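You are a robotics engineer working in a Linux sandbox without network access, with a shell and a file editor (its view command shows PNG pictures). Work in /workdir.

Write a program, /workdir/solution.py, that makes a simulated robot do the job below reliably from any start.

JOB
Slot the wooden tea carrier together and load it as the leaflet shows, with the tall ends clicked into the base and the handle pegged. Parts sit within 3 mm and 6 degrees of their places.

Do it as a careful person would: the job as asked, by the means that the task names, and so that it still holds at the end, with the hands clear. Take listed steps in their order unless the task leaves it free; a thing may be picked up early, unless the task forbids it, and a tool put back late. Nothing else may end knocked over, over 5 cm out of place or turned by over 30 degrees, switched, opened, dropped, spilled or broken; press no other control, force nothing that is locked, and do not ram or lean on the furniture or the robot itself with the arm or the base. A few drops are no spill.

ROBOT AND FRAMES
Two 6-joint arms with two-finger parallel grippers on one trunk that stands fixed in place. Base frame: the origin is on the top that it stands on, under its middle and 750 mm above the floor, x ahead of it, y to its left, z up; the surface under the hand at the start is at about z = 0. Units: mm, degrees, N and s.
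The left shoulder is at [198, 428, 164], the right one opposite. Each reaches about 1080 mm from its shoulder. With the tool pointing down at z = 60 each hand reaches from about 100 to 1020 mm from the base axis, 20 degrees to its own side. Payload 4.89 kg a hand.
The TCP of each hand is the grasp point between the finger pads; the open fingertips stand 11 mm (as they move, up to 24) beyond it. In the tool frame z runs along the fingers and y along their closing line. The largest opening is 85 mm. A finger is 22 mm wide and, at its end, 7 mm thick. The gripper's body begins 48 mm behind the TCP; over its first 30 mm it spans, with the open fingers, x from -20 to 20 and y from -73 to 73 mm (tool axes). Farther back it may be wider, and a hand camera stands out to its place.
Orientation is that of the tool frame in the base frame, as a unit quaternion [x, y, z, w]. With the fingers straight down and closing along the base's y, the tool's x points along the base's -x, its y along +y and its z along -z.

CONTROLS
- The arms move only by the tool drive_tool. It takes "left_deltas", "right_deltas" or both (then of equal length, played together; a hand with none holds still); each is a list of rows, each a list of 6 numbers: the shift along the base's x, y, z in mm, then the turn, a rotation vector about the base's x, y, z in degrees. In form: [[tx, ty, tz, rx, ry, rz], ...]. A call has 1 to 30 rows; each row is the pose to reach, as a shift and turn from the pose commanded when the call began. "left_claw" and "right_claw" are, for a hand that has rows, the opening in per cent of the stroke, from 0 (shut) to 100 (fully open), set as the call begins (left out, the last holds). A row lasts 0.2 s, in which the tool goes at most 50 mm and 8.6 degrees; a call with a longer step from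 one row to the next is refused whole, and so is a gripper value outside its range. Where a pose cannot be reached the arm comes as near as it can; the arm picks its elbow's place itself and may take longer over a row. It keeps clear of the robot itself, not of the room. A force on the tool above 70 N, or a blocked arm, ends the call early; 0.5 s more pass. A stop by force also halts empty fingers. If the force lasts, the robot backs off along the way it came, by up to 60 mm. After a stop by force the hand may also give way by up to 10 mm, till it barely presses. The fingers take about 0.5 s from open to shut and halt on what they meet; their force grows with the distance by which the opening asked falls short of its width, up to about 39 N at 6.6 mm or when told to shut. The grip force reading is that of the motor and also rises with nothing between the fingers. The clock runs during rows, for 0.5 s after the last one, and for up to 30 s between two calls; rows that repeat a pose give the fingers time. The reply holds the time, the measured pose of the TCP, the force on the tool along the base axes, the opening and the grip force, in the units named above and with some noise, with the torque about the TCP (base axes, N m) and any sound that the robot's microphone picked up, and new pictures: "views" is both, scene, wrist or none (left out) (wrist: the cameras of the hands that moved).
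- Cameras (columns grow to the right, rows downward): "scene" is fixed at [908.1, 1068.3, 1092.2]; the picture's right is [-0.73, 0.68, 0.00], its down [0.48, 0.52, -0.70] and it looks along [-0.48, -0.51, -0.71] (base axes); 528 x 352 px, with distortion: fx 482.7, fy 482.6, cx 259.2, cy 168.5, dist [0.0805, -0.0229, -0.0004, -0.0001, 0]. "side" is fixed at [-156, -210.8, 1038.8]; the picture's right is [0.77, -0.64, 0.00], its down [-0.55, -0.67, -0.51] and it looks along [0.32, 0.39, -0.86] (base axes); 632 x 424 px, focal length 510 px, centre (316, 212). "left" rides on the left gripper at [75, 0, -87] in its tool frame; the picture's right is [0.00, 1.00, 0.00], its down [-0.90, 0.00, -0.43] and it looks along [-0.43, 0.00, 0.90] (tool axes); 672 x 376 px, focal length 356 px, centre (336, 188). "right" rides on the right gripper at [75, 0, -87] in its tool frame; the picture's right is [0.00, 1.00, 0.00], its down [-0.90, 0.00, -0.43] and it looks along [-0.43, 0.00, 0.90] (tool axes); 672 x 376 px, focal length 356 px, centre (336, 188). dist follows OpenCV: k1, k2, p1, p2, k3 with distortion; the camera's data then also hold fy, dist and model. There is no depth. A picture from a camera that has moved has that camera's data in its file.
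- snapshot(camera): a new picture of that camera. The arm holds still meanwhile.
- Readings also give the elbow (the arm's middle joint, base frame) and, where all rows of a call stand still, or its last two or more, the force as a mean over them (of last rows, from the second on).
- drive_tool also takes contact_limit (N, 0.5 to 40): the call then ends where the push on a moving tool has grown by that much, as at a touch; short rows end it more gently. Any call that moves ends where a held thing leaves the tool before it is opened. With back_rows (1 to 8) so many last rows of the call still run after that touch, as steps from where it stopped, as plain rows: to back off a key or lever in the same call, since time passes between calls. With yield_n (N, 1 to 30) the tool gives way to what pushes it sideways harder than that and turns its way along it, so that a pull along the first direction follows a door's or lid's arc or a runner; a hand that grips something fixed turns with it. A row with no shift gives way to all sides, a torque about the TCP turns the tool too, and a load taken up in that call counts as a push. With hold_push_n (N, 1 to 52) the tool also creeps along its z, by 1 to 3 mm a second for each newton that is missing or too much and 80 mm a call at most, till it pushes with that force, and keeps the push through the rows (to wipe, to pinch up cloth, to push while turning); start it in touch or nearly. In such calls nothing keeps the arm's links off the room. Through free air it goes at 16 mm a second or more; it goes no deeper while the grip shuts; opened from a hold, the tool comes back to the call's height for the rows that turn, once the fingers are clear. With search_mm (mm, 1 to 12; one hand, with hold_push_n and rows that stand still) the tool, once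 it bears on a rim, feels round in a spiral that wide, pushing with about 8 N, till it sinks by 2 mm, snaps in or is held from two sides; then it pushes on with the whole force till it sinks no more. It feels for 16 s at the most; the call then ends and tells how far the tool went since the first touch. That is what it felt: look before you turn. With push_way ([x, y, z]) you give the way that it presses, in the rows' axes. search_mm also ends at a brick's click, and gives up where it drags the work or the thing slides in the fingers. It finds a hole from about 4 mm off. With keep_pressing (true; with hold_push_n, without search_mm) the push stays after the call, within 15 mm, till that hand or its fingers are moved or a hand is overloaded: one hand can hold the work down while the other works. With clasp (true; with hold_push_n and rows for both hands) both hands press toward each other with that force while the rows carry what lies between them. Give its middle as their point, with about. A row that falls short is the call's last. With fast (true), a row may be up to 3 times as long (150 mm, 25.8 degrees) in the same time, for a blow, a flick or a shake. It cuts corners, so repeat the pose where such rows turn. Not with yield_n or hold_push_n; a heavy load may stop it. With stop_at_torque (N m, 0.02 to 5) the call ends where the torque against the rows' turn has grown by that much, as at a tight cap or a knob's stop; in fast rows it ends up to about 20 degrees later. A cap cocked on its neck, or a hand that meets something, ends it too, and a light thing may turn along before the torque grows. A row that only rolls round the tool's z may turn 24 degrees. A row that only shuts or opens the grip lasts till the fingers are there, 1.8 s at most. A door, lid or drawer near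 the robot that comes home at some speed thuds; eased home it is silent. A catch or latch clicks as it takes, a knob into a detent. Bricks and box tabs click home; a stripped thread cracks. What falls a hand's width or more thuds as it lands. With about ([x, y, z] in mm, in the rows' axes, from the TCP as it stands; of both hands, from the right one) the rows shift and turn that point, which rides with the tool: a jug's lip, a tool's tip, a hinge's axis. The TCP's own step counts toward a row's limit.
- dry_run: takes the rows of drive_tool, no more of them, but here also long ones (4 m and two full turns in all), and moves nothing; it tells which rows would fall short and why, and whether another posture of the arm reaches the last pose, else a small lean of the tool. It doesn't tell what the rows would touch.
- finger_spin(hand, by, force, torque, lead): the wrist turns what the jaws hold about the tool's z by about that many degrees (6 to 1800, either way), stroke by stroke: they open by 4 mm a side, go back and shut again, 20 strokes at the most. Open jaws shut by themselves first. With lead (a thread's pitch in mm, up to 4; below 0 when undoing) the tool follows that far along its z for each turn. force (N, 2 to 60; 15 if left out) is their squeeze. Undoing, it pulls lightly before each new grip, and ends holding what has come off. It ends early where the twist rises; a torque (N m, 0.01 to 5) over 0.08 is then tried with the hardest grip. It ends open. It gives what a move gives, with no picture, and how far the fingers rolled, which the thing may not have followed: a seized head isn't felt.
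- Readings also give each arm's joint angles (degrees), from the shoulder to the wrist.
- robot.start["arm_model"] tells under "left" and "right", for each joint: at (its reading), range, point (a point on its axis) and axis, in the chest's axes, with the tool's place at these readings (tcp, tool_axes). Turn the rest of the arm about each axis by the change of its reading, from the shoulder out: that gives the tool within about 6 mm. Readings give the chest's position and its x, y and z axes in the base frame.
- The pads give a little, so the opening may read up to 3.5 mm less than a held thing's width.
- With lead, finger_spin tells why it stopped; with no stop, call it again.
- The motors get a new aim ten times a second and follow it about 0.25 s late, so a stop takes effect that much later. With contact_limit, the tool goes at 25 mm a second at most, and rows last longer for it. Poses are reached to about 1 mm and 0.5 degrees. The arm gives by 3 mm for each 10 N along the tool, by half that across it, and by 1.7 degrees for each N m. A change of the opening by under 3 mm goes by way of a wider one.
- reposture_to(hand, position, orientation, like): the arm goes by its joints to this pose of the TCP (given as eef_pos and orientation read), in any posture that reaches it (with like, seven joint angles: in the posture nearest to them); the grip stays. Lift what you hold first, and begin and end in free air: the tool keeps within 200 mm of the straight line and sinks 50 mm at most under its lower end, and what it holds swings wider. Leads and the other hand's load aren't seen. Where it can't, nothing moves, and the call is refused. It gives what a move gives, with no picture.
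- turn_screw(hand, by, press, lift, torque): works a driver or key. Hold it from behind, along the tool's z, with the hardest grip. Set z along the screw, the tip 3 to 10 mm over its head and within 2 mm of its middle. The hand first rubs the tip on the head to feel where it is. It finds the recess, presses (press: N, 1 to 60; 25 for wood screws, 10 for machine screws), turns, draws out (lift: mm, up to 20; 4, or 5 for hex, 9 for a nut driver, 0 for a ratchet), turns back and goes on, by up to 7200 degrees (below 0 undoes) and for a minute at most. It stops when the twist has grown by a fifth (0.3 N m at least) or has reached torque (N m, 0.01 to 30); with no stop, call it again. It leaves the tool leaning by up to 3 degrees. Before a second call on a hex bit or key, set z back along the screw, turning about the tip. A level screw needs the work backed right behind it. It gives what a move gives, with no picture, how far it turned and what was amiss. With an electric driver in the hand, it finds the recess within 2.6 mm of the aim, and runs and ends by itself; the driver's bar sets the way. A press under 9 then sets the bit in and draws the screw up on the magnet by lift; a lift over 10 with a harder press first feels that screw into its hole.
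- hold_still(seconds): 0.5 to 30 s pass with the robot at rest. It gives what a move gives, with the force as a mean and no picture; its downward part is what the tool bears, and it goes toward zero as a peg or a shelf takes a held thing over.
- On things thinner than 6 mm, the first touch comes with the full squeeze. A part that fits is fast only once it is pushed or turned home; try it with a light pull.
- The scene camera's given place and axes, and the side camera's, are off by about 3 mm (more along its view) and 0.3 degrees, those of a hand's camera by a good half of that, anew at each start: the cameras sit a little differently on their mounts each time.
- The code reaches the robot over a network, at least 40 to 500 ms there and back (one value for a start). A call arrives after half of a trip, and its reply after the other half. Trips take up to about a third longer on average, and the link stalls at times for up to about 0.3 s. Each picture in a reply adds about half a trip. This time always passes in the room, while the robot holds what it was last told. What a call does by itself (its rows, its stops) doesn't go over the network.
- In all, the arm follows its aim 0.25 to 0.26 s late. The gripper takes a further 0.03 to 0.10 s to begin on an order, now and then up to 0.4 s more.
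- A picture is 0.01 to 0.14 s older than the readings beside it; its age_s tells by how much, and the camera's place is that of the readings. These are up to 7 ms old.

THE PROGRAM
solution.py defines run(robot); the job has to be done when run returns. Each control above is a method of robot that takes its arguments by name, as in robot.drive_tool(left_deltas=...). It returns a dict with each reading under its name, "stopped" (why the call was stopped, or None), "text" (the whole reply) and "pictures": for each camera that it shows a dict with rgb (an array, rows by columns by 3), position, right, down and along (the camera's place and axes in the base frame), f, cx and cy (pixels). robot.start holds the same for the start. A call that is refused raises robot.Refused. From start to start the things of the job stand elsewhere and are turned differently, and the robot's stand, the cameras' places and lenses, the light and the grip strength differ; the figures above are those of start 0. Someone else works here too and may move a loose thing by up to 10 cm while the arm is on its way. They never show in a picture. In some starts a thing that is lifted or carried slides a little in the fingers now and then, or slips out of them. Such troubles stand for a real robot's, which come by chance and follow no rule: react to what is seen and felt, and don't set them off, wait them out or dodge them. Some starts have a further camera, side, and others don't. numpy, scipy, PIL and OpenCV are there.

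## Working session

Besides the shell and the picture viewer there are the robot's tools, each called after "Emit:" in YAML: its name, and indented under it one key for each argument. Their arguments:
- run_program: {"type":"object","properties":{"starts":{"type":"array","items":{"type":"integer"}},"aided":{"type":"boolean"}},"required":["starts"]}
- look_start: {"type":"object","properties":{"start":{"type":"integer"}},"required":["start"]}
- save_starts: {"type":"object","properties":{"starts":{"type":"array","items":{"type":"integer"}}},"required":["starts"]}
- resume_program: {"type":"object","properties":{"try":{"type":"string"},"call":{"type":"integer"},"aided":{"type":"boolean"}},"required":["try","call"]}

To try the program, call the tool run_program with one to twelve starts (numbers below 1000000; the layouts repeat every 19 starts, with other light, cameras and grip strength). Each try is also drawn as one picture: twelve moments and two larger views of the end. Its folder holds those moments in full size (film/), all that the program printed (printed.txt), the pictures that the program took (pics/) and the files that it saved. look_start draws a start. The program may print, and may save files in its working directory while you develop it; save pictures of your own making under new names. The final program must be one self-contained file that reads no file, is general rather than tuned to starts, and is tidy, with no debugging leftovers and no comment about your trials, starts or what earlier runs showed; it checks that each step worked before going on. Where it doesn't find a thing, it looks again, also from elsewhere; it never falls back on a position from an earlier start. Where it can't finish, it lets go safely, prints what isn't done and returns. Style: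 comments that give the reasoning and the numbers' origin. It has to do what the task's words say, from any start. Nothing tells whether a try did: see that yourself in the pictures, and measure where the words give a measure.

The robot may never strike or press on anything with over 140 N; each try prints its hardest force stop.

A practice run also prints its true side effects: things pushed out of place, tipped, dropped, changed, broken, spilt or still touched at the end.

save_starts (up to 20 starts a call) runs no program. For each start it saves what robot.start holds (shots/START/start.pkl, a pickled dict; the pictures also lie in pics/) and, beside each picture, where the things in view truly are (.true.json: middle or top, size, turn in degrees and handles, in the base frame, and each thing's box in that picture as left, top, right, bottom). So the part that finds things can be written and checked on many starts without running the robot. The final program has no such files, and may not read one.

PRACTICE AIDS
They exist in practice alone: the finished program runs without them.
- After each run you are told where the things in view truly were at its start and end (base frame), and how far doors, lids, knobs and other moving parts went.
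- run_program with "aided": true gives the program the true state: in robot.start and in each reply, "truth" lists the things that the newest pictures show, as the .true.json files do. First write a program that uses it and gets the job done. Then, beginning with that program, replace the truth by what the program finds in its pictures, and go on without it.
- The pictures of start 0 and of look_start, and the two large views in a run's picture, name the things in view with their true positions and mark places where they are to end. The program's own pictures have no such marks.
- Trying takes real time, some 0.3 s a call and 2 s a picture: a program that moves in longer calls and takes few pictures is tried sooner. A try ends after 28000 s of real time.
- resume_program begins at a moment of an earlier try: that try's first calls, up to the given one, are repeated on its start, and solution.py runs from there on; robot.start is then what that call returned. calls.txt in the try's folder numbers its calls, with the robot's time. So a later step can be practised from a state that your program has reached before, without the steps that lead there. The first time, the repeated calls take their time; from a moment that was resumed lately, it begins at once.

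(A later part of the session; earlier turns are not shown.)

Emit:
run_program:
  starts: [149,184,166,167,168,169,170,171,172,173,174,175]

```text
start 149: the program ran to its end; ended at 1579 s after 955 calls; force stops 0; side effects: none; picture: runs/045_start149/film.png
truly, at the start (base frame, mm): grooved base middle [302.0, 202.0, 9.0], turned 177.0 degrees; cross board middle [277.0, 429.0, 31.0], turned -94.0 degrees; cross board middle [274.0, 389.0, 31.0], turned -94.0 degrees; centre board middle [326.0, -163.0, 26.0], turned -90.0 degrees; side rail middle [366.0, -163.0, 26.0], turned -90.0 degrees; side rail middle [406.0, -163.0, 26.0], turned -90.0 degrees; handle bar middle [273.0, 573.0, 31.0], turned 2.0 degrees; locking peg middle [1.0, 284.0, 25.0], turned -38.0 degrees; locking peg middle [419.0, 375.0, 25.0], turned 112.0 degrees; flowered tea cup middle [200.0, 40.0, 34.0], turned 88.0 degrees; flowered tea cup middle [367.0, 32.0, 34.0], turned 7.0 degrees; flowered tea cup middle [481.0, -235.0, 34.0], turned 28.0 degrees; flowered tea cup middle [84.0, -300.0, 34.0], turned 155.0 degrees; steel creamer middle [244.0, -136.0, 37.0], turned -133.0 degrees; blue sugar pot middle [152.0, -127.0, 29.0], turned 139.0 degrees; blue pot lid middle [147.0, 641.0, 14.0], turned 88.0 degrees
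truly, at the end (base frame, mm): grooved base middle [302.0, 180.0, 9.0], turned 178.0 degrees; cross board middle [340.0, 179.0, 34.0], turned 178.0 degrees; cross board middle [264.0, 181.0, 34.0], turned -2.0 degrees; centre board middle [303.0, 180.0, 39.0], turned -2.0 degrees; side rail middle [304.0, 254.0, 39.0], turned -2.0 degrees; side rail middle [300.0, 106.0, 39.0], turned -2.0 degrees; handle bar middle [302.0, 180.0, 122.0], turned 179.0 degrees; locking peg middle [432.0, 177.0, 130.0], turned 77.0 degrees; locking peg middle [172.0, 183.0, 130.0], turned 37.0 degrees; flowered tea cup middle [225.0, 145.0, 52.0], turned 73.0 degrees; flowered tea cup middle [378.0, 140.0, 52.0], turned 15.0 degrees; flowered tea cup middle [228.0, 218.0, 52.0], turned 129.0 degrees; flowered tea cup middle [379.0, 214.0, 52.0], turned -178.0 degrees; steel creamer middle [300.0, 144.0, 55.0], turned -1.0 degrees; blue sugar pot middle [303.0, 218.0, 47.0], turned -161.0 degrees; blue pot lid middle [304.0, 217.0, 83.0], turned 42.0 degrees
The tall end is in its place.
The carrier is drawn to where the arms have room.
The tall end is in its place.
The cross board is in its place.
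The cross board is in its place.
The centre board is in its place.
The side rail is in its place.
The side rail is in its place.
The handle bar is in its place.
The peg is in its place.
Trouble: the peg slipped out of the right hand.
Trouble: the fingers met something on their way to the peg.
Trouble: there is no room to put the peg in as it is held.
Trouble: the peg's top is felt +5 mm off its height.
The peg has dropped into its place.
The cup is in its place.
The cup is in its place.
The cup is in its place.
The cup is in its place.
The sugar pot is in its place.
The creamer is in its place.
The lid is in its place.
The carrier is assembled and loaded.

start 184: the program ran to its end; ended at 1323 s after 782 calls; force stops 0; side effects: none; picture: runs/045_start184/film.png
truly, at the start (base frame, mm): grooved base middle [265.0, 52.0, 9.0], turned 11.0 degrees; cross board middle [334.0, 303.0, 31.0], turned -94.0 degrees; cross board middle [331.0, 263.0, 31.0], turned -94.0 degrees; centre board middle [339.0, -225.0, 26.0], turned -95.0 degrees; side rail middle [379.0, -228.0, 26.0], turned -95.0 degrees; side rail middle [419.0, -232.0, 26.0], turned -95.0 degrees; handle bar middle [269.0, 499.0, 31.0], turned -19.0 degrees; locking peg middle [-3.0, 281.0, 25.0], turned 106.0 degrees; flowered tea cup middle [57.0, -84.0, 34.0], turned 92.0 degrees; flowered tea cup middle [79.0, -172.0, 34.0], turned -165.0 degrees; flowered tea cup middle [-63.0, -265.0, 34.0], turned -92.0 degrees; flowered tea cup middle [256.0, -278.0, 34.0], turned 57.0 degrees; steel creamer middle [236.0, -395.0, 37.0], turned 95.0 degrees; blue sugar pot middle [135.0, -265.0, 29.0], turned -89.0 degrees; blue pot lid middle [-45.0, 178.0, 14.0], turned -77.0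 degrees; tall end board middle [337.0, 343.0, 72.0], turned -94.0 degrees
truly, at the end (base frame, mm): grooved base middle [301.0, 85.0, 9.0], turned -1.0 degrees; cross board middle [339.0, 84.0, 34.0], turned 179.0 degrees; cross board middle [263.0, 86.0, 34.0], turned 179.0 degrees; centre board middle [301.0, 85.0, 39.0], turned 179.0 degrees; side rail middle [299.0, 11.0, 39.0], turned -1.0 degrees; side rail middle [303.0, 159.0, 39.0], turned -1.0 degrees; handle bar middle [302.0, 86.0, 122.0], turned 179.0 degrees; locking peg middle [172.0, 89.0, 130.0], turned 164.0 degrees; locking peg middle [432.0, 82.0, 130.0], turned 21.0 degrees; flowered tea cup middle [226.0, 124.0, 52.0], turned 113.0 degrees; flowered tea cup middle [377.0, 120.0, 52.0], turned -122.0 degrees; flowered tea cup middle [223.0, 51.0, 52.0], turned -154.0 degrees; flowered tea cup middle [376.0, 47.0, 52.0], turned 72.0 degrees; steel creamer middle [300.0, 48.0, 55.0], turned -3.0 degrees; blue sugar pot middle [302.0, 123.0, 47.0], turned -81.0 degrees; blue pot lid middle [302.0, 124.0, 83.0], turned 27.0 degrees
The tall end is in its place.
The carrier is drawn to where the arms have room.
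The tall end is in its place.
The cross board is in its place.
The cross board is in its place.
The centre board is in its place.
The side rail is in its place.
The side rail is in its place.
The handle bar is in its place.
The peg is in its place.
Trouble: the peg is not where it was.
Trouble: the peg is not where it was.
Trouble: the peg is not where it was.
The peg is in its place.
The cup is in its place.
The cup is in its place.
The cup is in its place.
The cup is in its place.
The sugar pot is in its place.
The creamer is in its place.
The lid is in its place.
The carrier is assembled and loaded.

start 166: the program ran to its end; ended at 1345 s after 767 calls; force stops 0; side effects: none; picture: runs/045_start166/film.png
truly, at the start (base frame, mm): grooved base middle [252.0, 162.0, 9.0], turned -8.0 degrees; cross board middle [325.0, 426.0, 31.0], turned -90.0 degrees; cross board middle [325.0, 386.0, 31.0], turned -90.0 degrees; centre board middle [334.0, -191.0, 26.0], turned -87.0 degrees; side rail middle [374.0, -189.0, 26.0], turned -87.0 degrees; side rail middle [414.0, -187.0, 26.0], turned -87.0 degrees; handle bar middle [316.0, 574.0, 31.0], turned -1.0 degrees; locking peg middle [11.0, 229.0, 25.0], turned 175.0 degrees; locking peg middle [197.0, 426.0, 25.0], turned -113.0 degrees; flowered tea cup middle [201.0, -45.0, 34.0], turned 125.0 degrees; flowered tea cup middle [217.0, -250.0, 34.0], turned -71.0 degrees; flowered tea cup middle [-10.0, -230.0, 34.0], turned 96.0 degrees; flowered tea cup middle [96.0, -111.0, 34.0], turned -79.0 degrees; steel creamer middle [88.0, -264.0, 37.0], turned -61.0 degrees; blue sugar pot middle [201.0, -157.0, 29.0], turned -164.0 degrees; blue pot lid middle [36.0, 99.0, 14.0],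 turned -163.0 degrees
truly, at the end (base frame, mm): grooved base middle [251.0, 165.0, 9.0], turned -9.0 degrees; cross board middle [289.0, 159.0, 34.0], turned 171.0 degrees; cross board middle [214.0, 171.0, 34.0], turned 171.0 degrees; centre board middle [251.0, 166.0, 39.0], turned -9.0 degrees; side rail middle [264.0, 239.0, 39.0], turned -9.0 degrees; side rail middle [239.0, 92.0, 39.0], turned 171.0 degrees; handle bar middle [251.0, 165.0, 122.0], turned 171.0 degrees; locking peg middle [379.0, 144.0, 130.0], turned 66.0 degrees; locking peg middle [123.0, 186.0, 130.0], turned 71.0 degrees; flowered tea cup middle [171.0, 140.0, 52.0], turned -149.0 degrees; flowered tea cup middle [332.0, 188.0, 52.0], turned -51.0 degrees; flowered tea cup middle [320.0, 118.0, 52.0], turned 143.0 degrees; flowered tea cup middle [182.0, 215.0, 52.0], turned -102.0 degrees; steel creamer middle [245.0, 129.0, 55.0], turned -10.0 degrees; blue sugar pot middle [256.0, 202.0, 47.0], turned -131.0 degrees; blue pot lid middle [257.0, 203.0, 83.0], turned -161.0 degrees
The tall end is in its place.
The tall end is in its place.
The cross board is in its place.
The cross board is in its place.
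The centre board is in its place.
The side rail is in its place.
The side rail is in its place.
The handle bar is in its place.
The peg is in its place.
The peg is in its place.
Trouble: the cup slipped out of the right hand.
The cup is in its place.
The cup is in its place.
The cup is in its place.
The cup is in its place.
The sugar pot is in its place.
Trouble: the right hand fell short of [ -92. -255.  643.].
The creamer is in its place.
The lid is in its place.
The carrier is assembled and loaded.

start 167: the program ran to its end; ended at 1262 s after 780 calls; force stops 0; side effects: none; picture: runs/045_start167/film.png
truly, at the start (base frame, mm): grooved base middle [295.0, 200.0, 9.0], turned -90.0 degrees; cross board middle [387.0, 475.0, 31.0], turned -98.0 degrees; cross board middle [382.0, 435.0, 31.0], turned -98.0 degrees; centre board middle [385.0, -101.0, 26.0], turned -96.0 degrees; side rail middle [425.0, -105.0, 26.0], turned -96.0 degrees; side rail middle [464.0, -109.0, 26.0], turned -96.0 degrees; handle bar middle [325.0, 620.0, 31.0], turned 0.0 degrees; locking peg middle [102.0, 270.0, 25.0], turned 158.0 degrees; locking peg middle [461.0, 329.0, 25.0], turned -134.0 degrees; flowered tea cup middle [122.0, 217.0, 34.0], turned 178.0 degrees; flowered tea cup middle [211.0, 13.0, 34.0], turned -107.0 degrees; flowered tea cup middle [465.0, 263.0, 34.0], turned 176.0 degrees; flowered tea cup middle [206.0, -295.0, 34.0], turned 113.0 degrees; steel creamer middle [87.0, 88.0, 37.0], turned 103.0 degrees; blue sugar pot middle [220.0, -84.0, 29.0], turned -141.0 degrees; blue pot lid middle [294.0, 726.0, 14.0], turned 57.0 degrees
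truly, at the end (base frame, mm): grooved base middle [297.0, 198.0, 9.0], turned -90.0 degrees; cross board middle [296.0, 160.0, 34.0], turned -90.0 degrees; cross board middle [297.0, 236.0, 34.0], turned -90.0 degrees; centre board middle [297.0, 198.0, 39.0], turned -91.0 degrees; side rail middle [222.0, 198.0, 39.0], turned -90.0 degrees; side rail middle [371.0, 198.0, 39.0], turned -90.0 degrees; handle bar middle [296.0, 198.0, 122.0], turned -90.0 degrees; locking peg middle [298.0, 328.0, 130.0], turned 113.0 degrees; locking peg middle [296.0, 68.0, 130.0], turned -169.0 degrees; flowered tea cup middle [333.0, 123.0, 52.0], turned 172.0 degrees; flowered tea cup middle [334.0, 275.0, 52.0], turned -92.0 degrees; flowered tea cup middle [260.0, 274.0, 52.0], turned -124.0 degrees; flowered tea cup middle [258.0, 122.0, 52.0], turned -169.0 degrees; steel creamer middle [259.0, 199.0, 55.0], turned -91.0 degrees; blue sugar pot middle [333.0, 199.0, 47.0], turned -138.0 degrees; blue pot lid middle [334.0, 198.0, 83.0], turned -108.0 degrees
The tall end is in its place.
The tall end is in its place.
The cross board is in its place.
The cross board is in its place.
The centre board is in its place.
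The side rail is in its place.
The side rail is in its place.
The handle bar is in its place.
The peg is in its place.
The peg is in its place.
The cup is in its place.
The cup is in its place.
The cup is in its place.
The cup is in its place.
The sugar pot is in its place.
The creamer is in its place.
The lid is in its place.
The carrier is assembled and loaded.

start 168: the program ran to its end; ended at 1959 s after 856 calls; force stops 0; side effects: none; picture: runs/045_start168/film.png
truly, at the start (base frame, mm): grooved base middle [302.0, 202.0, 9.0], turned 177.0 degrees; cross board middle [277.0, 429.0, 31.0], turned -94.0 degrees; cross board middle [274.0, 389.0, 31.0], turned -94.0 degrees; centre board middle [326.0, -163.0, 26.0], turned -90.0 degrees; side rail middle [366.0, -163.0, 26.0], turned -90.0 degrees; side rail middle [406.0, -163.0, 26.0], turned -90.0 degrees; handle bar middle [273.0, 573.0, 31.0], turned 2.0 degrees; locking peg middle [1.0, 284.0, 25.0], turned -38.0 degrees; locking peg middle [419.0, 375.0, 25.0], turned 112.0 degrees; flowered tea cup middle [200.0, 40.0, 34.0], turned 88.0 degrees; flowered tea cup middle [367.0, 32.0, 34.0], turned 7.0 degrees; flowered tea cup middle [481.0, -235.0, 34.0], turned 28.0 degrees; flowered tea cup middle [84.0, -300.0, 34.0], turned 155.0 degrees; steel creamer middle [244.0, -136.0, 37.0], turned -133.0 degrees; blue sugar pot middle [152.0, -127.0, 29.0], turned 139.0 degrees; blue pot lid middle [147.0, 641.0, 14.0], turned 88.0 degrees
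truly, at the end (base frame, mm): grooved base middle [301.0, 188.0, 9.0], turned 176.0 degrees; cross board middle [339.0, 186.0, 34.0], turned 176.0 degrees; cross board middle [263.0, 191.0, 34.0], turned -4.0 degrees; centre board middle [301.0, 189.0, 39.0], turned -4.0 degrees; side rail middle [306.0, 262.0, 39.0], turned -4.0 degrees; side rail middle [296.0, 115.0, 39.0], turned -4.0 degrees; handle bar middle [300.0, 189.0, 122.0], turned 176.0 degrees; locking peg middle [429.0, 181.0, 130.0], turned 38.0 degrees; locking peg middle [170.0, 198.0, 130.0], turned 35.0 degrees; flowered tea cup middle [378.0, 219.0, 52.0], turned 26.0 degrees; flowered tea cup middle [374.0, 147.0, 52.0], turned -26.0 degrees; flowered tea cup middle [222.0, 157.0, 52.0], turned 9.0 degrees; flowered tea cup middle [227.0, 231.0, 52.0], turned 155.0 degrees; steel creamer middle [104.0, -26.0, 26.0], turned 14.0 degrees; blue sugar pot middle [303.0, 225.0, 47.0], turned -150.0 degrees; blue pot lid middle [147.0, 641.0, 14.0], turned 88.0 degrees
The tall end is in its place.
The carrier is drawn to where the arms have room.
The tall end is in its place.
The cross board is in its place.
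The cross board is in its place.
The centre board is in its place.
The side rail is in its place.
The side rail is in its place.
The handle bar is in its place.
The peg is in its place.
The peg is in its place.
The cup is in its place.
The cup is in its place.
The cup is in its place.
The cup is in its place.
The sugar pot is in its place.
Trouble: the creamer slipped out of the right hand.
Trouble: no hand can bring the creamer to its place as it is seen.
Trouble: no hand can bring the creamer to its place as it is seen.
Trouble: no hand can bring the creamer to its place as it is seen.
Trouble: no hand can bring the creamer to its place as it is seen.
Trouble: no hand can bring the creamer to its place as it is seen.
Trouble: no hand can bring the creamer to its place as it is seen.
Trouble: no hand can bring the creamer to its place as it is seen.
Trouble: no hand can bring the creamer to its place as it is seen.
Trouble: no hand can bring the creamer to its place as it is seen.
Trouble: no hand can bring the creamer to its place as it is seen.
Trouble: no hand can bring the creamer to its place as it is seen.
Giving up: the work does not get on.
Not done: creamer not in its place, lid not in its place.

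start 169: the program ran to its end; ended at 1270 s after 747 calls; force stops 0; side effects: none; picture: runs/045_start169/film.png
truly, at the start (base frame, mm): grooved base middle [341.0, 10.0, 9.0], turned 22.0 degrees; cross board middle [275.0, 269.0, 31.0], turned -89.0 degrees; cross board middle [276.0, 229.0, 31.0], turned -89.0 degrees; centre board middle [390.0, -285.0, 26.0], turned -89.0 degrees; side rail middle [430.0, -284.0, 26.0], turned -89.0 degrees; side rail middle [470.0, -283.0, 26.0], turned -89.0 degrees; handle bar middle [360.0, 415.0, 31.0], turned -1.0 degrees; locking peg middle [135.0, 204.0, 25.0], turned -14.0 degrees; locking peg middle [129.0, 33.0, 25.0], turned 58.0 degrees; flowered tea cup middle [63.0, -182.0, 34.0], turned -90.0 degrees; flowered tea cup middle [210.0, -229.0, 34.0], turned 2.0 degrees; flowered tea cup middle [224.0, -395.0, 34.0], turned -10.0 degrees; flowered tea cup middle [591.0, -274.0, 34.0], turned 137.0 degrees; steel creamer middle [273.0, -495.0, 37.0], turned 129.0 degrees; blue sugar pot middle [161.0, -500.0, 29.0], turned -123.0 degrees; blue pot lid middle [333.0, 519.0, 14.0], turned 111.0 degrees
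truly, at the end (base frame, mm): grooved base middle [340.0, 10.0, 9.0], turned 22.0 degrees; cross board middle [375.0, 24.0, 34.0], turned -158.0 degrees; cross board middle [305.0, -4.0, 34.0], turned -158.0 degrees; centre board middle [341.0, 11.0, 39.0], turned -158.0 degrees; side rail middle [367.0, -59.0, 39.0], turned 22.0 degrees; side rail middle [313.0, 79.0, 39.0], turned 22.0 degrees; handle bar middle [341.0, 9.0, 122.0], turned 22.0 degrees; locking peg middle [462.0, 57.0, 130.0], turned -6.0 degrees; locking peg middle [220.0, -39.0, 130.0], turned 80.0 degrees; flowered tea cup middle [283.0, -52.0, 52.0], turned -115.0 degrees; flowered tea cup middle [255.0, 15.0, 52.0], turned -5.0 degrees; flowered tea cup middle [398.0, 74.0, 52.0], turned 61.0 degrees; flowered tea cup middle [426.0, 4.0, 52.0], turned 173.0 degrees; steel creamer middle [327.0, 45.0, 55.0], turned -159.0 degrees; blue sugar pot middle [353.0, -25.0, 47.0], turned 93.0 degrees; blue pot lid middle [352.0, -25.0, 83.0], turned 119.0 degrees
The tall end is in its place.
The tall end is in its place.
The cross board is in its place.
The cross board is in its place.
The centre board is in its place.
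The side rail is in its place.
The side rail is in its place.
The handle bar is in its place.
The peg is in its place.
The peg is in its place.
The cup is in its place.
The cup is in its place.
The cup is in its place.
The cup is in its place.
The sugar pot is in its place.
The creamer is in its place.
The lid is in its place.
The carrier is assembled and loaded.

start 170: the program ran to its end; ended at 1146 s after 722 calls; force stops 0; side effects: none; picture: runs/045_start170/film.png
truly, at the start (base frame, mm): grooved base middle [295.0, 150.0, 9.0], turned -90.0 degrees; cross board middle [339.0, 409.0, 31.0], turned -93.0 degrees; cross board middle [337.0, 369.0, 31.0], turned -93.0 degrees; centre board middle [305.0, -171.0, 26.0], turned -88.0 degrees; side rail middle [345.0, -169.0, 26.0], turned -88.0 degrees; side rail middle [385.0, -168.0, 26.0], turned -88.0 degrees; handle bar middle [268.0, 563.0, 31.0], turned -2.0 degrees; locking peg middle [376.0, 651.0, 25.0], turned 14.0 degrees; flowered tea cup middle [459.0, 107.0, 34.0], turned -13.0 degrees; flowered tea cup middle [200.0, -51.0, 34.0], turned 121.0 degrees; flowered tea cup middle [134.0, 141.0, 34.0], turned 79.0 degrees; flowered tea cup middle [509.0, -169.0, 34.0], turned -53.0 degrees; steel creamer middle [210.0, -242.0, 37.0], turned 66.0 degrees; blue sugar pot middle [52.0, 133.0, 29.0], turned -171.0 degrees; blue pot lid middle [51.0, 241.0, 14.0], turned 1.0 degrees; tall end board middle [341.0, 449.0, 72.0], turned -93.0 degrees
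truly, at the end (base frame, mm): grooved base middle [300.0, 157.0, 9.0], turned -89.0 degrees; cross board middle [301.0, 119.0, 34.0], turned -89.0 degrees; cross board middle [300.0, 195.0, 34.0], turned -89.0 degrees; centre board middle [300.0, 158.0, 39.0], turned -89.0 degrees; side rail middle [227.0, 156.0, 39.0], turned -89.0 degrees; side rail middle [374.0, 158.0, 39.0], turned -89.0 degrees; handle bar middle [300.0, 158.0, 122.0], turned -89.0 degrees; locking peg middle [299.0, 289.0, 130.0], turned 173.0 degrees; locking peg middle [302.0, 28.0, 130.0], turned -91.0 degrees; flowered tea cup middle [262.0, 232.0, 52.0], turned 47.0 degrees; flowered tea cup middle [337.0, 234.0, 52.0], turned 138.0 degrees; flowered tea cup middle [338.0, 81.0, 52.0], turned 40.0 degrees; flowered tea cup middle [265.0, 81.0, 52.0], turned 21.0 degrees; steel creamer middle [264.0, 157.0, 55.0], turned -90.0 degrees; blue sugar pot middle [338.0, 158.0, 47.0], turned 171.0 degrees; blue pot lid middle [337.0, 157.0, 83.0], turned -13.0 degrees
The tall end is in its place.
The tall end is in its place.
The cross board is in its place.
The cross board is in its place.
The centre board is in its place.
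The side rail is in its place.
The side rail is in its place.
The handle bar is in its place.
The peg is in its place.
The peg is in its place.
The cup is in its place.
The cup is in its place.
The cup is in its place.
The cup is in its place.
The sugar pot is in its place.
The creamer is in its place.
The lid is in its place.
The carrier is assembled and loaded.

start 171: the program ran to its end; ended at 1409 s after 785 calls; force stops 0; side effects: none; picture: runs/045_start171/film.png
truly, at the start (base frame, mm): grooved base middle [302.0, 192.0, 9.0], turned -91.0 degrees; cross board middle [357.0, 466.0, 31.0], turned -101.0 degrees; cross board middle [350.0, 427.0, 31.0], turned -101.0 degrees; centre board middle [400.0, -144.0, 26.0], turned -91.0 degrees; side rail middle [440.0, -145.0, 26.0], turned -91.0 degrees; side rail middle [480.0, -146.0, 26.0], turned -91.0 degrees; handle bar middle [335.0, 623.0, 31.0], turned 0.0 degrees; locking peg middle [192.0, 395.0, 25.0], turned 162.0 degrees; locking peg middle [148.0, 664.0, 25.0], turned -89.0 degrees; flowered tea cup middle [62.0, 114.0, 34.0], turned 114.0 degrees; flowered tea cup middle [150.0, -116.0, 34.0], turned 163.0 degrees; flowered tea cup middle [103.0, 213.0, 34.0], turned 177.0 degrees; flowered tea cup middle [290.0, -8.0, 34.0], turned 3.0 degrees; steel creamer middle [177.0, -272.0, 37.0], turned -113.0 degrees; blue sugar pot middle [311.0, -220.0, 29.0], turned 146.0 degrees; blue pot lid middle [70.0, 561.0, 14.0], turned -144.0 degrees
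truly, at the end (base frame, mm): grooved base middle [300.0, 192.0, 9.0], turned -91.0 degrees; cross board middle [299.0, 154.0, 34.0], turned -91.0 degrees; cross board middle [300.0, 230.0, 34.0], turned -91.0 degrees; centre board middle [299.0, 191.0, 39.0], turned -91.0 degrees; side rail middle [226.0, 194.0, 39.0], turned -91.0 degrees; side rail middle [374.0, 190.0, 39.0], turned -91.0 degrees; handle bar middle [299.0, 192.0, 122.0], turned -91.0 degrees; locking peg middle [301.0, 322.0, 130.0], turned -98.0 degrees; locking peg middle [297.0, 61.0, 130.0], turned 150.0 degrees; flowered tea cup middle [262.0, 116.0, 52.0], turned 146.0 degrees; flowered tea cup middle [264.0, 268.0, 52.0], turned 163.0 degrees; flowered tea cup middle [339.0, 268.0, 52.0], turned -154.0 degrees; flowered tea cup middle [335.0, 115.0, 52.0], turned 16.0 degrees; steel creamer middle [262.0, 193.0, 55.0], turned -92.0 degrees; blue sugar pot middle [338.0, 191.0, 47.0], turned 144.0 degrees; blue pot lid middle [338.0, 191.0, 83.0], turned 125.0 degrees
The tall end is in its place.
The tall end is in its place.
The cross board is in its place.
The cross board is in its place.
The centre board is in its place.
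The side rail is in its place.
The side rail is in its place.
The handle bar is in its place.
The peg is in its place.
The peg is in its place.
The cup is in its place.
The cup is in its place.
The cup is in its place.
The cup is in its place.
The sugar pot is in its place.
The creamer is in its place.
The lid is in its place.
The carrier is assembled and loaded.

start 172: the program ran to its end; ended at 1102 s after 709 calls; force stops 0; side effects: none; picture: runs/045_start172/film.png
truly, at the start (base frame, mm): grooved base middle [304.0, -84.0, 9.0], turned -89.0 degrees; cross board middle [304.0, 176.0, 31.0], turned -96.0 degrees; cross board middle [300.0, 136.0, 31.0], turned -96.0 degrees; centre board middle [376.0, -382.0, 26.0], turned -93.0 degrees; side rail middle [416.0, -384.0, 26.0], turned -93.0 degrees; side rail middle [456.0, -386.0, 26.0], turned -93.0 degrees; handle bar middle [405.0, 323.0, 31.0], turned 2.0 degrees; locking peg middle [483.0, 101.0, 25.0], turned 111.0 degrees; flowered tea cup middle [226.0, -330.0, 34.0], turned -170.0 degrees; flowered tea cup middle [123.0, -259.0, 34.0], turned 112.0 degrees; flowered tea cup middle [455.0, -109.0, 34.0], turned 154.0 degrees; flowered tea cup middle [550.0, -402.0, 34.0], turned 60.0 degrees; steel creamer middle [135.0, -84.0, 37.0], turned -62.0 degrees; blue sugar pot middle [183.0, -529.0, 29.0], turned -85.0 degrees; blue pot lid middle [19.0, 125.0, 14.0], turned -91.0 degrees; tall end board middle [308.0, 216.0, 72.0], turned -96.0 degrees
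truly, at the end (base frame, mm): grooved base middle [303.0, -87.0, 9.0], turned -89.0 degrees; cross board middle [304.0, -125.0, 34.0], turned -89.0 degrees; cross board middle [303.0, -49.0, 34.0], turned -89.0 degrees; centre board middle [303.0, -86.0, 39.0], turned -89.0 degrees; side rail middle [229.0, -88.0, 39.0], turned -89.0 degrees; side rail middle [377.0, -85.0, 39.0], turned -89.0 degrees; handle bar middle [303.0, -86.0, 122.0], turned -89.0 degrees; locking peg middle [306.0, -216.0, 130.0], turned 103.0 degrees; locking peg middle [301.0, 44.0, 130.0], turned 128.0 degrees; flowered tea cup middle [265.0, -11.0, 52.0], turned -94.0 degrees; flowered tea cup middle [269.0, -164.0, 52.0], turned 106.0 degrees; flowered tea cup middle [342.0, -162.0, 52.0], turned -174.0 degrees; flowered tea cup middle [338.0, -9.0, 52.0], turned 136.0 degrees; steel creamer middle [266.0, -88.0, 55.0], turned -86.0 degrees; blue sugar pot middle [340.0, -86.0, 47.0], turned -53.0 degrees; blue pot lid middle [339.0, -86.0, 83.0], turned -121.0 degrees
The tall end is in its place.
The tall end is in its place.
The cross board is in its place.
The cross board is in its place.
The centre board is in its place.
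The side rail is in its place.
The side rail is in its place.
The handle bar is in its place.
The peg is in its place.
The peg is in its place.
The cup is in its place.
The cup is in its place.
Trouble: the cup is not where it was.
The cup is in its place.
The cup is in its place.
The sugar pot is in its place.
The creamer is in its place.
The lid is in its place.
The carrier is assembled and loaded.

start 173: the program ran to its end; ended at 1038 s after 342 calls; force stops 0; side effects: none; picture: runs/045_start173/film.png
truly, at the start (base frame, mm): grooved base middle [323.0, 100.0, 9.0], turned -25.0 degrees; cross board middle [355.0, 372.0, 31.0], turned -89.0 degrees; cross board middle [356.0, 332.0, 31.0], turned -89.0 degrees; centre board middle [373.0, -220.0, 26.0], turned -88.0 degrees; side rail middle [413.0, -218.0, 26.0], turned -88.0 degrees; side rail middle [452.0, -217.0, 26.0], turned -88.0 degrees; handle bar middle [330.0, 555.0, 31.0], turned 10.0 degrees; locking peg middle [163.0, 320.0, 25.0], turned 167.0 degrees; locking peg middle [496.0, 349.0, 25.0], turned -51.0 degrees; flowered tea cup middle [96.0, -75.0, 34.0], turned -42.0 degrees; flowered tea cup middle [102.0, 130.0, 34.0], turned -59.0 degrees; flowered tea cup middle [224.0, -170.0, 34.0], turned -85.0 degrees; flowered tea cup middle [582.0, -254.0, 34.0], turned 132.0 degrees; steel creamer middle [-21.0, -222.0, 37.0], turned -143.0 degrees; blue sugar pot middle [201.0, -333.0, 29.0], turned 59.0 degrees; blue pot lid middle [14.0, 253.0, 14.0], turned 159.0 degrees
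truly, at the end (base frame, mm): grooved base middle [324.0, 98.0, 9.0], turned -25.0 degrees; cross board middle [290.0, 115.0, 34.0], turned 155.0 degrees; cross board middle [358.0, 83.0, 34.0], turned 155.0 degrees; centre board middle [333.0, -220.0, 4.0], turned -89.0 degrees; side rail middle [413.0, -218.0, 26.0], turned -88.0 degrees; side rail middle [453.0, -217.0, 26.0], turned -88.0 degrees; handle bar middle [330.0, 555.0, 31.0], turned 10.0 degrees; locking peg middle [163.0, 320.0, 25.0], turned 167.0 degrees; locking peg middle [496.0, 349.0, 25.0], turned -51.0 degrees; flowered tea cup middle [96.0, -75.0, 34.0], turned -42.0 degrees; flowered tea cup middle [102.0, 130.0, 34.0], turned -59.0 degrees; flowered tea cup middle [224.0, -170.0, 34.0], turned -85.0 degrees; flowered tea cup middle [582.0, -254.0, 34.0], turned 132.0 degrees; blue sugar pot middle [201.0, -333.0, 29.0], turned 59.0 degrees; blue pot lid middle [14.0, 253.0, 14.0], turned 159.0 degrees; tall end board middle [221.0, 147.0, 75.0], turned 155.0 degrees
The tall end is in its place.
The tall end is in its place.
The cross board is in its place.
The cross board is in its place.
Trouble: the centre board slipped out of the right hand.
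Trouble: no hand can bring the centre board to its place as it is seen.
Trouble: no hand can bring the centre board to its place as it is seen.
Trouble: no hand can bring the centre board to its place as it is seen.
Trouble: no hand can bring the centre board to its place as it is seen.
Trouble: no hand can bring the centre board to its place as it is seen.
Trouble: no hand can bring the centre board to its place as it is seen.
Trouble: no hand can bring the centre board to its place as it is seen.
Trouble: no hand can bring the centre board to its place as it is seen.
Trouble: no hand can bring the centre board to its place as it is seen.
Trouble: no hand can bring the centre board to its place as it is seen.
Trouble: no hand can bring the centre board to its place as it is seen.
Trouble: no hand can bring the centre board to its place as it is seen.
Giving up: the work does not get on.
Not done: centre board not in its place, side rail not in its place, side rail not in its place, handle bar not in its place, peg not in its place, peg not in its place, cup not in its place, cup not in its place, cup not in its place, cup not in its place, sugar pot not in its place, creamer not in its place, lid not in its place.

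start 174: the program ran to its end; ended at 1280 s after 779 calls; force stops 0; side effects: none; picture: runs/045_start174/film.png
truly, at the start (base frame, mm): grooved base middle [314.0, 90.0, 9.0], turned -88.0 degrees; cross board middle [358.0, 371.0, 31.0], turned -79.0 degrees; cross board middle [365.0, 332.0, 31.0], turned -79.0 degrees; centre board middle [397.0, -207.0, 26.0], turned -86.0 degrees; side rail middle [437.0, -204.0, 26.0], turned -86.0 degrees; side rail middle [477.0, -201.0, 26.0], turned -86.0 degrees; handle bar middle [429.0, 524.0, 31.0], turned -1.0 degrees; locking peg middle [85.0, 258.0, 25.0], turned 144.0 degrees; locking peg middle [251.0, 613.0, 25.0], turned 105.0 degrees; flowered tea cup middle [223.0, -93.0, 34.0], turned -89.0 degrees; flowered tea cup middle [151.0, 20.0, 34.0], turned -177.0 degrees; flowered tea cup middle [306.0, -295.0, 34.0], turned -7.0 degrees; flowered tea cup middle [89.0, -113.0, 34.0], turned -20.0 degrees; steel creamer middle [275.0, -176.0, 37.0], turned -162.0 degrees; blue sugar pot middle [206.0, -280.0, 29.0], turned 157.0 degrees; blue pot lid middle [126.0, 195.0, 14.0], turned 56.0 degrees
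truly, at the end (base frame, mm): grooved base middle [311.0, 91.0, 9.0], turned -88.0 degrees; cross board middle [312.0, 53.0, 34.0], turned 92.0 degrees; cross board middle [310.0, 129.0, 34.0], turned 92.0 degrees; centre board middle [311.0, 91.0, 39.0], turned -89.0 degrees; side rail middle [236.0, 88.0, 39.0], turned -88.0 degrees; side rail middle [385.0, 93.0, 39.0], turned -88.0 degrees; handle bar middle [311.0, 91.0, 122.0], turned -89.0 degrees; locking peg middle [307.0, 221.0, 130.0], turned 166.0 degrees; locking peg middle [314.0, -39.0, 130.0], turned -59.0 degrees; flowered tea cup middle [350.0, 16.0, 52.0], turned -23.0 degrees; flowered tea cup middle [344.0, 168.0, 52.0], turned -101.0 degrees; flowered tea cup middle [276.0, 14.0, 52.0], turned 54.0 degrees; flowered tea cup middle [271.0, 165.0, 52.0], turned -5.0 degrees; steel creamer middle [274.0, 90.0, 55.0], turned -88.0 degrees; blue sugar pot middle [348.0, 93.0, 47.0], turned 157.0 degrees; blue pot lid middle [348.0, 92.0, 83.0], turned 43.0 degrees
The tall end is in its place.
The tall end is in its place.
The cross board is in its place.
The cross board is in its place.
The centre board is in its place.
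The side rail is in its place.
The side rail is in its place.
The handle bar is in its place.
The peg is in its place.
The peg is in its place.
The cup is in its place.
The cup is in its place.
The cup is in its place.
The cup is in its place.
Trouble: the sugar pot is not where it was.
The sugar pot is in its place.
The creamer is in its place.
The lid is in its place.
The carrier is assembled and loaded.

start 175: the program ran to its end; ended at 1055 s after 673 calls; force stops 0; side effects: none; picture: runs/045_start175/film.png
truly, at the start (base frame, mm): grooved base middle [326.0, 105.0, 9.0], turned -77.0 degrees; cross board middle [337.0, 386.0, 31.0], turned -91.0 degrees; cross board middle [336.0, 346.0, 31.0], turned -91.0 degrees; centre board middle [380.0, -205.0, 26.0], turned -90.0 degrees; side rail middle [420.0, -205.0, 26.0], turned -90.0 degrees; side rail middle [460.0, -205.0, 26.0], turned -90.0 degrees; handle bar middle [299.0, 561.0, 31.0], turned -8.0 degrees; locking peg middle [526.0, 339.0, 25.0], turned -69.0 degrees; locking peg middle [130.0, 168.0, 25.0], turned -147.0 degrees; flowered tea cup middle [177.0, -163.0, 34.0], turned 167.0 degrees; flowered tea cup middle [89.0, 80.0, 34.0], turned 112.0 degrees; flowered tea cup middle [272.0, -168.0, 34.0], turned 19.0 degrees; flowered tea cup middle [261.0, -402.0, 34.0], turned 49.0 degrees; steel creamer middle [177.0, -312.0, 37.0], turned -79.0 degrees; blue sugar pot middle [566.0, -257.0, 29.0], turned 58.0 degrees; blue pot lid middle [15.0, 267.0, 14.0], turned -133.0 degrees
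truly, at the end (base frame, mm): grooved base middle [324.0, 105.0, 9.0], turned -77.0 degrees; cross board middle [333.0, 68.0, 34.0], turned -77.0 degrees; cross board middle [316.0, 142.0, 34.0], turned -78.0 degrees; centre board middle [325.0, 105.0, 39.0], turned -77.0 degrees; side rail middle [252.0, 89.0, 39.0], turned -77.0 degrees; side rail middle [396.0, 121.0, 39.0], turned -78.0 degrees; handle bar middle [324.0, 104.0, 122.0], turned -77.0 degrees; locking peg middle [294.0, 230.0, 130.0], turned -56.0 degrees; locking peg middle [353.0, -23.0, 130.0], turned -119.0 degrees; flowered tea cup middle [376.0, 40.0, 52.0], turned 166.0 degrees; flowered tea cup middle [343.0, 187.0, 52.0], turned 84.0 degrees; flowered tea cup middle [305.0, 23.0, 52.0], turned 49.0 degrees; flowered tea cup middle [273.0, 171.0, 52.0], turned 121.0 degrees; steel creamer middle [288.0, 97.0, 55.0], turned -76.0 degrees; blue sugar pot middle [360.0, 112.0, 47.0], turned 69.0 degrees; blue pot lid middle [361.0, 112.0, 83.0], turned -166.0 degrees
The tall end is in its place.
The tall end is in its place.
The cross board is in its place.
The cross board is in its place.
The centre board is in its place.
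The side rail is in its place.
The side rail is in its place.
The handle bar is in its place.
The peg is in its place.
The peg is in its place.
The cup is in its place.
The cup is in its place.
The cup is in its place.
The cup is in its place.
The sugar pot is in its place.
The creamer is in its place.
The lid is in its place.
The carrier is assembled and loaded.
```

```bash
cd /workdir; cmp solution.py cand_0846.py && echo same; cat dev/tol.py | head -40; for d in runs/045_start*; do echo $d $(stat -c %y $d/printed.txt | cut -c12-19) $(ls -tr $d/pics | head -1 | xargs -I{} stat -c %y $d/pics/{} | cut -c12-19); done
```

```text
same
"""stdin: one line a start: number, then base x y yaw; cross x y x y; centre x y; rails x y x y; bar x y; pegs x y x y; cups 4*(x y); creamer x y yaw; pot x y; lid x y"""
import sys, numpy as np
from scipy.optimize import minimize
for line in sys.stdin:
    v = [float(w) for w in line.replace(';', ' ').replace(',', ' ').split()]
    if not v: continue
    n, bx, by, yaw, *v = v
    cyaw = v.pop(26); P = np.array(v).reshape(-1, 2)
    ideal = np.array([(38,0)]*2 + [(0,0)] + [(0,74)]*2 + [(0,0)] + [(130,0)]*2 + [(76,37)]*4 + [(0,37)]*3, float)
    def off(p):
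        a = np.radians(p[2]); R = np.array([[np.cos(a), np.sin(a)], [-np.sin(a), np.cos(a)]])
        L = (P - p[:2]) @ R.T
        return L - ideal * np.sign(L)
    # the rounded yaw of the base is refined by the boards and the pegs, which have little play
    p = minimize(lambda p: np.sum(off(p)[[0,1,3,4]]**2) + np.sum(off(p)[6:8,1]**2) + np.sum((p - (bx,by,yaw))**2), (bx,by,yaw)).x
    e = np.linalg.norm(off(p), axis=1)
    print(int(n), 'boards %.1f bar %.1f pegs %.1f cups' % (e[:5].max(), e[5], e[6:8].max()), e[8:12].round(1), 'creamer %.1f/%.0f deg pot %.1f lid %.1f' % (e[12], (cyaw - p[2] + 90) % 180 - 90, e[13], e[14]))
runs/045_start149 09:15:44 00:00:00
runs/045_start166 09:12:00 00:00:00
runs/045_start167 09:10:31 00:00:00
runs/045_start168 10:14:34 00:00:00
runs/045_start169 09:10:43 00:00:00
runs/045_start170 09:10:02 00:00:00
runs/045_start171 09:12:17 00:00:00
runs/045_start172 09:08:04 00:00:00
runs/045_start173 09:09:50 00:00:00
runs/045_start174 09:11:14 00:00:00
runs/045_start175 09:07:46 00:00:00
runs/045_start184 09:12:05 00:00:00
```

```bash
cd /workdir; timeout 40 python3 dev/tol.py <<'E'
149 302 180 178; 340 179 264 181; 303 180; 304 254 300 106; 302 180; 432 177 172 183; 225 145 378 140 228 218 379 214; 300 144 -1; 303 218; 304 217
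184 301 85 -1; 339 84 263 86; 301 85; 299 11 303 159; 302 86; 172 89 432 82; 226 124 377 120 223 51 376 47; 300 48 -3; 302 123; 302 124
166 251 165 -9; 289 159 214 171; 251 166; 264 239 239 92; 251 165; 379 144 123 186; 171 140 332 188 320 118 182 215; 245 129 -10; 256 202; 257 203
167 297 198 -90; 296 160 297 236; 297 198; 222 198 371 198; 296 198; 298 328 296 68; 333 123 334 275 260 274 258 122; 259 199 -91; 333 199; 334 198
169 340 10 22; 375 24 305 -4; 341 11; 367 -59 313 79; 341 9; 462 57 220 -39; 283 -52 255 15 398 74 426 4; 327 45 -159; 353 -25; 352 -25
170 300 157 -89; 301 119 300 195; 300 158; 227 156 374 158; 300 158; 299 289 302 28; 262 232 337 234 338 81 265 81; 264 157 -90; 338 158; 337 157
171 300 192 -91; 299 154 300 230; 299 191; 226 194 374 190; 299 192; 301 322 297 61; 262 116 264 268 339 268 335 115; 262 193 -92; 338 191; 338 191
172 303 -87 -89; 304 -125 303 -49; 303 -86; 229 -88 377 -85; 303 -86; 306 -216 301 44; 265 -11 269 -164 342 -162 338 -9; 266 -88 -86; 340 -86; 339 -86
174 311 91 -88; 312 53 310 129; 311 91; 236 88 385 93; 311 91; 307 221 314 -39; 350 16 344 168 276 14 271 165; 274 90 -88; 348 93; 348 92
175 324 105 -77; 333 68 316 142; 325 105; 252 89 396 121; 324 104; 294 230 353 -23; 376 40 343 187 305 23 273 171; 288 97 -76; 360 112; 361 112
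E
```

```text
149 boards 1.0 bar 0.0 pegs 0.2 cups [0.1 1.5 1.4 1.1] creamer 1.5/0 deg pot 1.0 lid 1.1
184 boards 0.2 bar 1.3 pegs 1.1 cups [0.1 1.  1.4 0.8] creamer 0.2/-1 deg pot 0.9 lid 1.9
166 boards 1.0 bar 0.4 pegs 0.7 cups [1.2 1.3 1.8 1.1] creamer 0.5/-1 deg pot 1.4 lid 1.4
167 boards 0.8 bar 0.7 pegs 0.5 cups [1.2 1.2 0.3 1.3] creamer 1.1/-1 deg pot 1.4 lid 0.4
169 boards 1.6 bar 1.1 pegs 1.1 cups [0.7 1.4 2.1 1.7] creamer 1.1/-1 deg pot 0.8 lid 1.8
170 boards 1.1 bar 1.1 pegs 2.0 cups [0.7 0.7 0.6 0.8] creamer 0.7/-1 deg pot 0.8 lid 0.6
171 boards 1.2 bar 0.6 pegs 1.1 cups [1.  0.7 1.3 0.4] creamer 0.7/-1 deg pot 1.5 lid 1.5
172 boards 0.8 bar 0.8 pegs 0.8 cups [0.5 1.4 0.3 1.4] creamer 0.6/3 deg pot 0.3 lid 1.3
174 boards 1.0 bar 0.3 pegs 0.5 cups [0.2 1.5 0.2 0.9] creamer 0.4/0 deg pot 1.2 lid 0.3
175 boards 1.1 bar 0.9 pegs 1.8 cups [1.3 0.3 0.4 2.2] creamer 0.4/1 deg pot 1.2 lid 1.6
```

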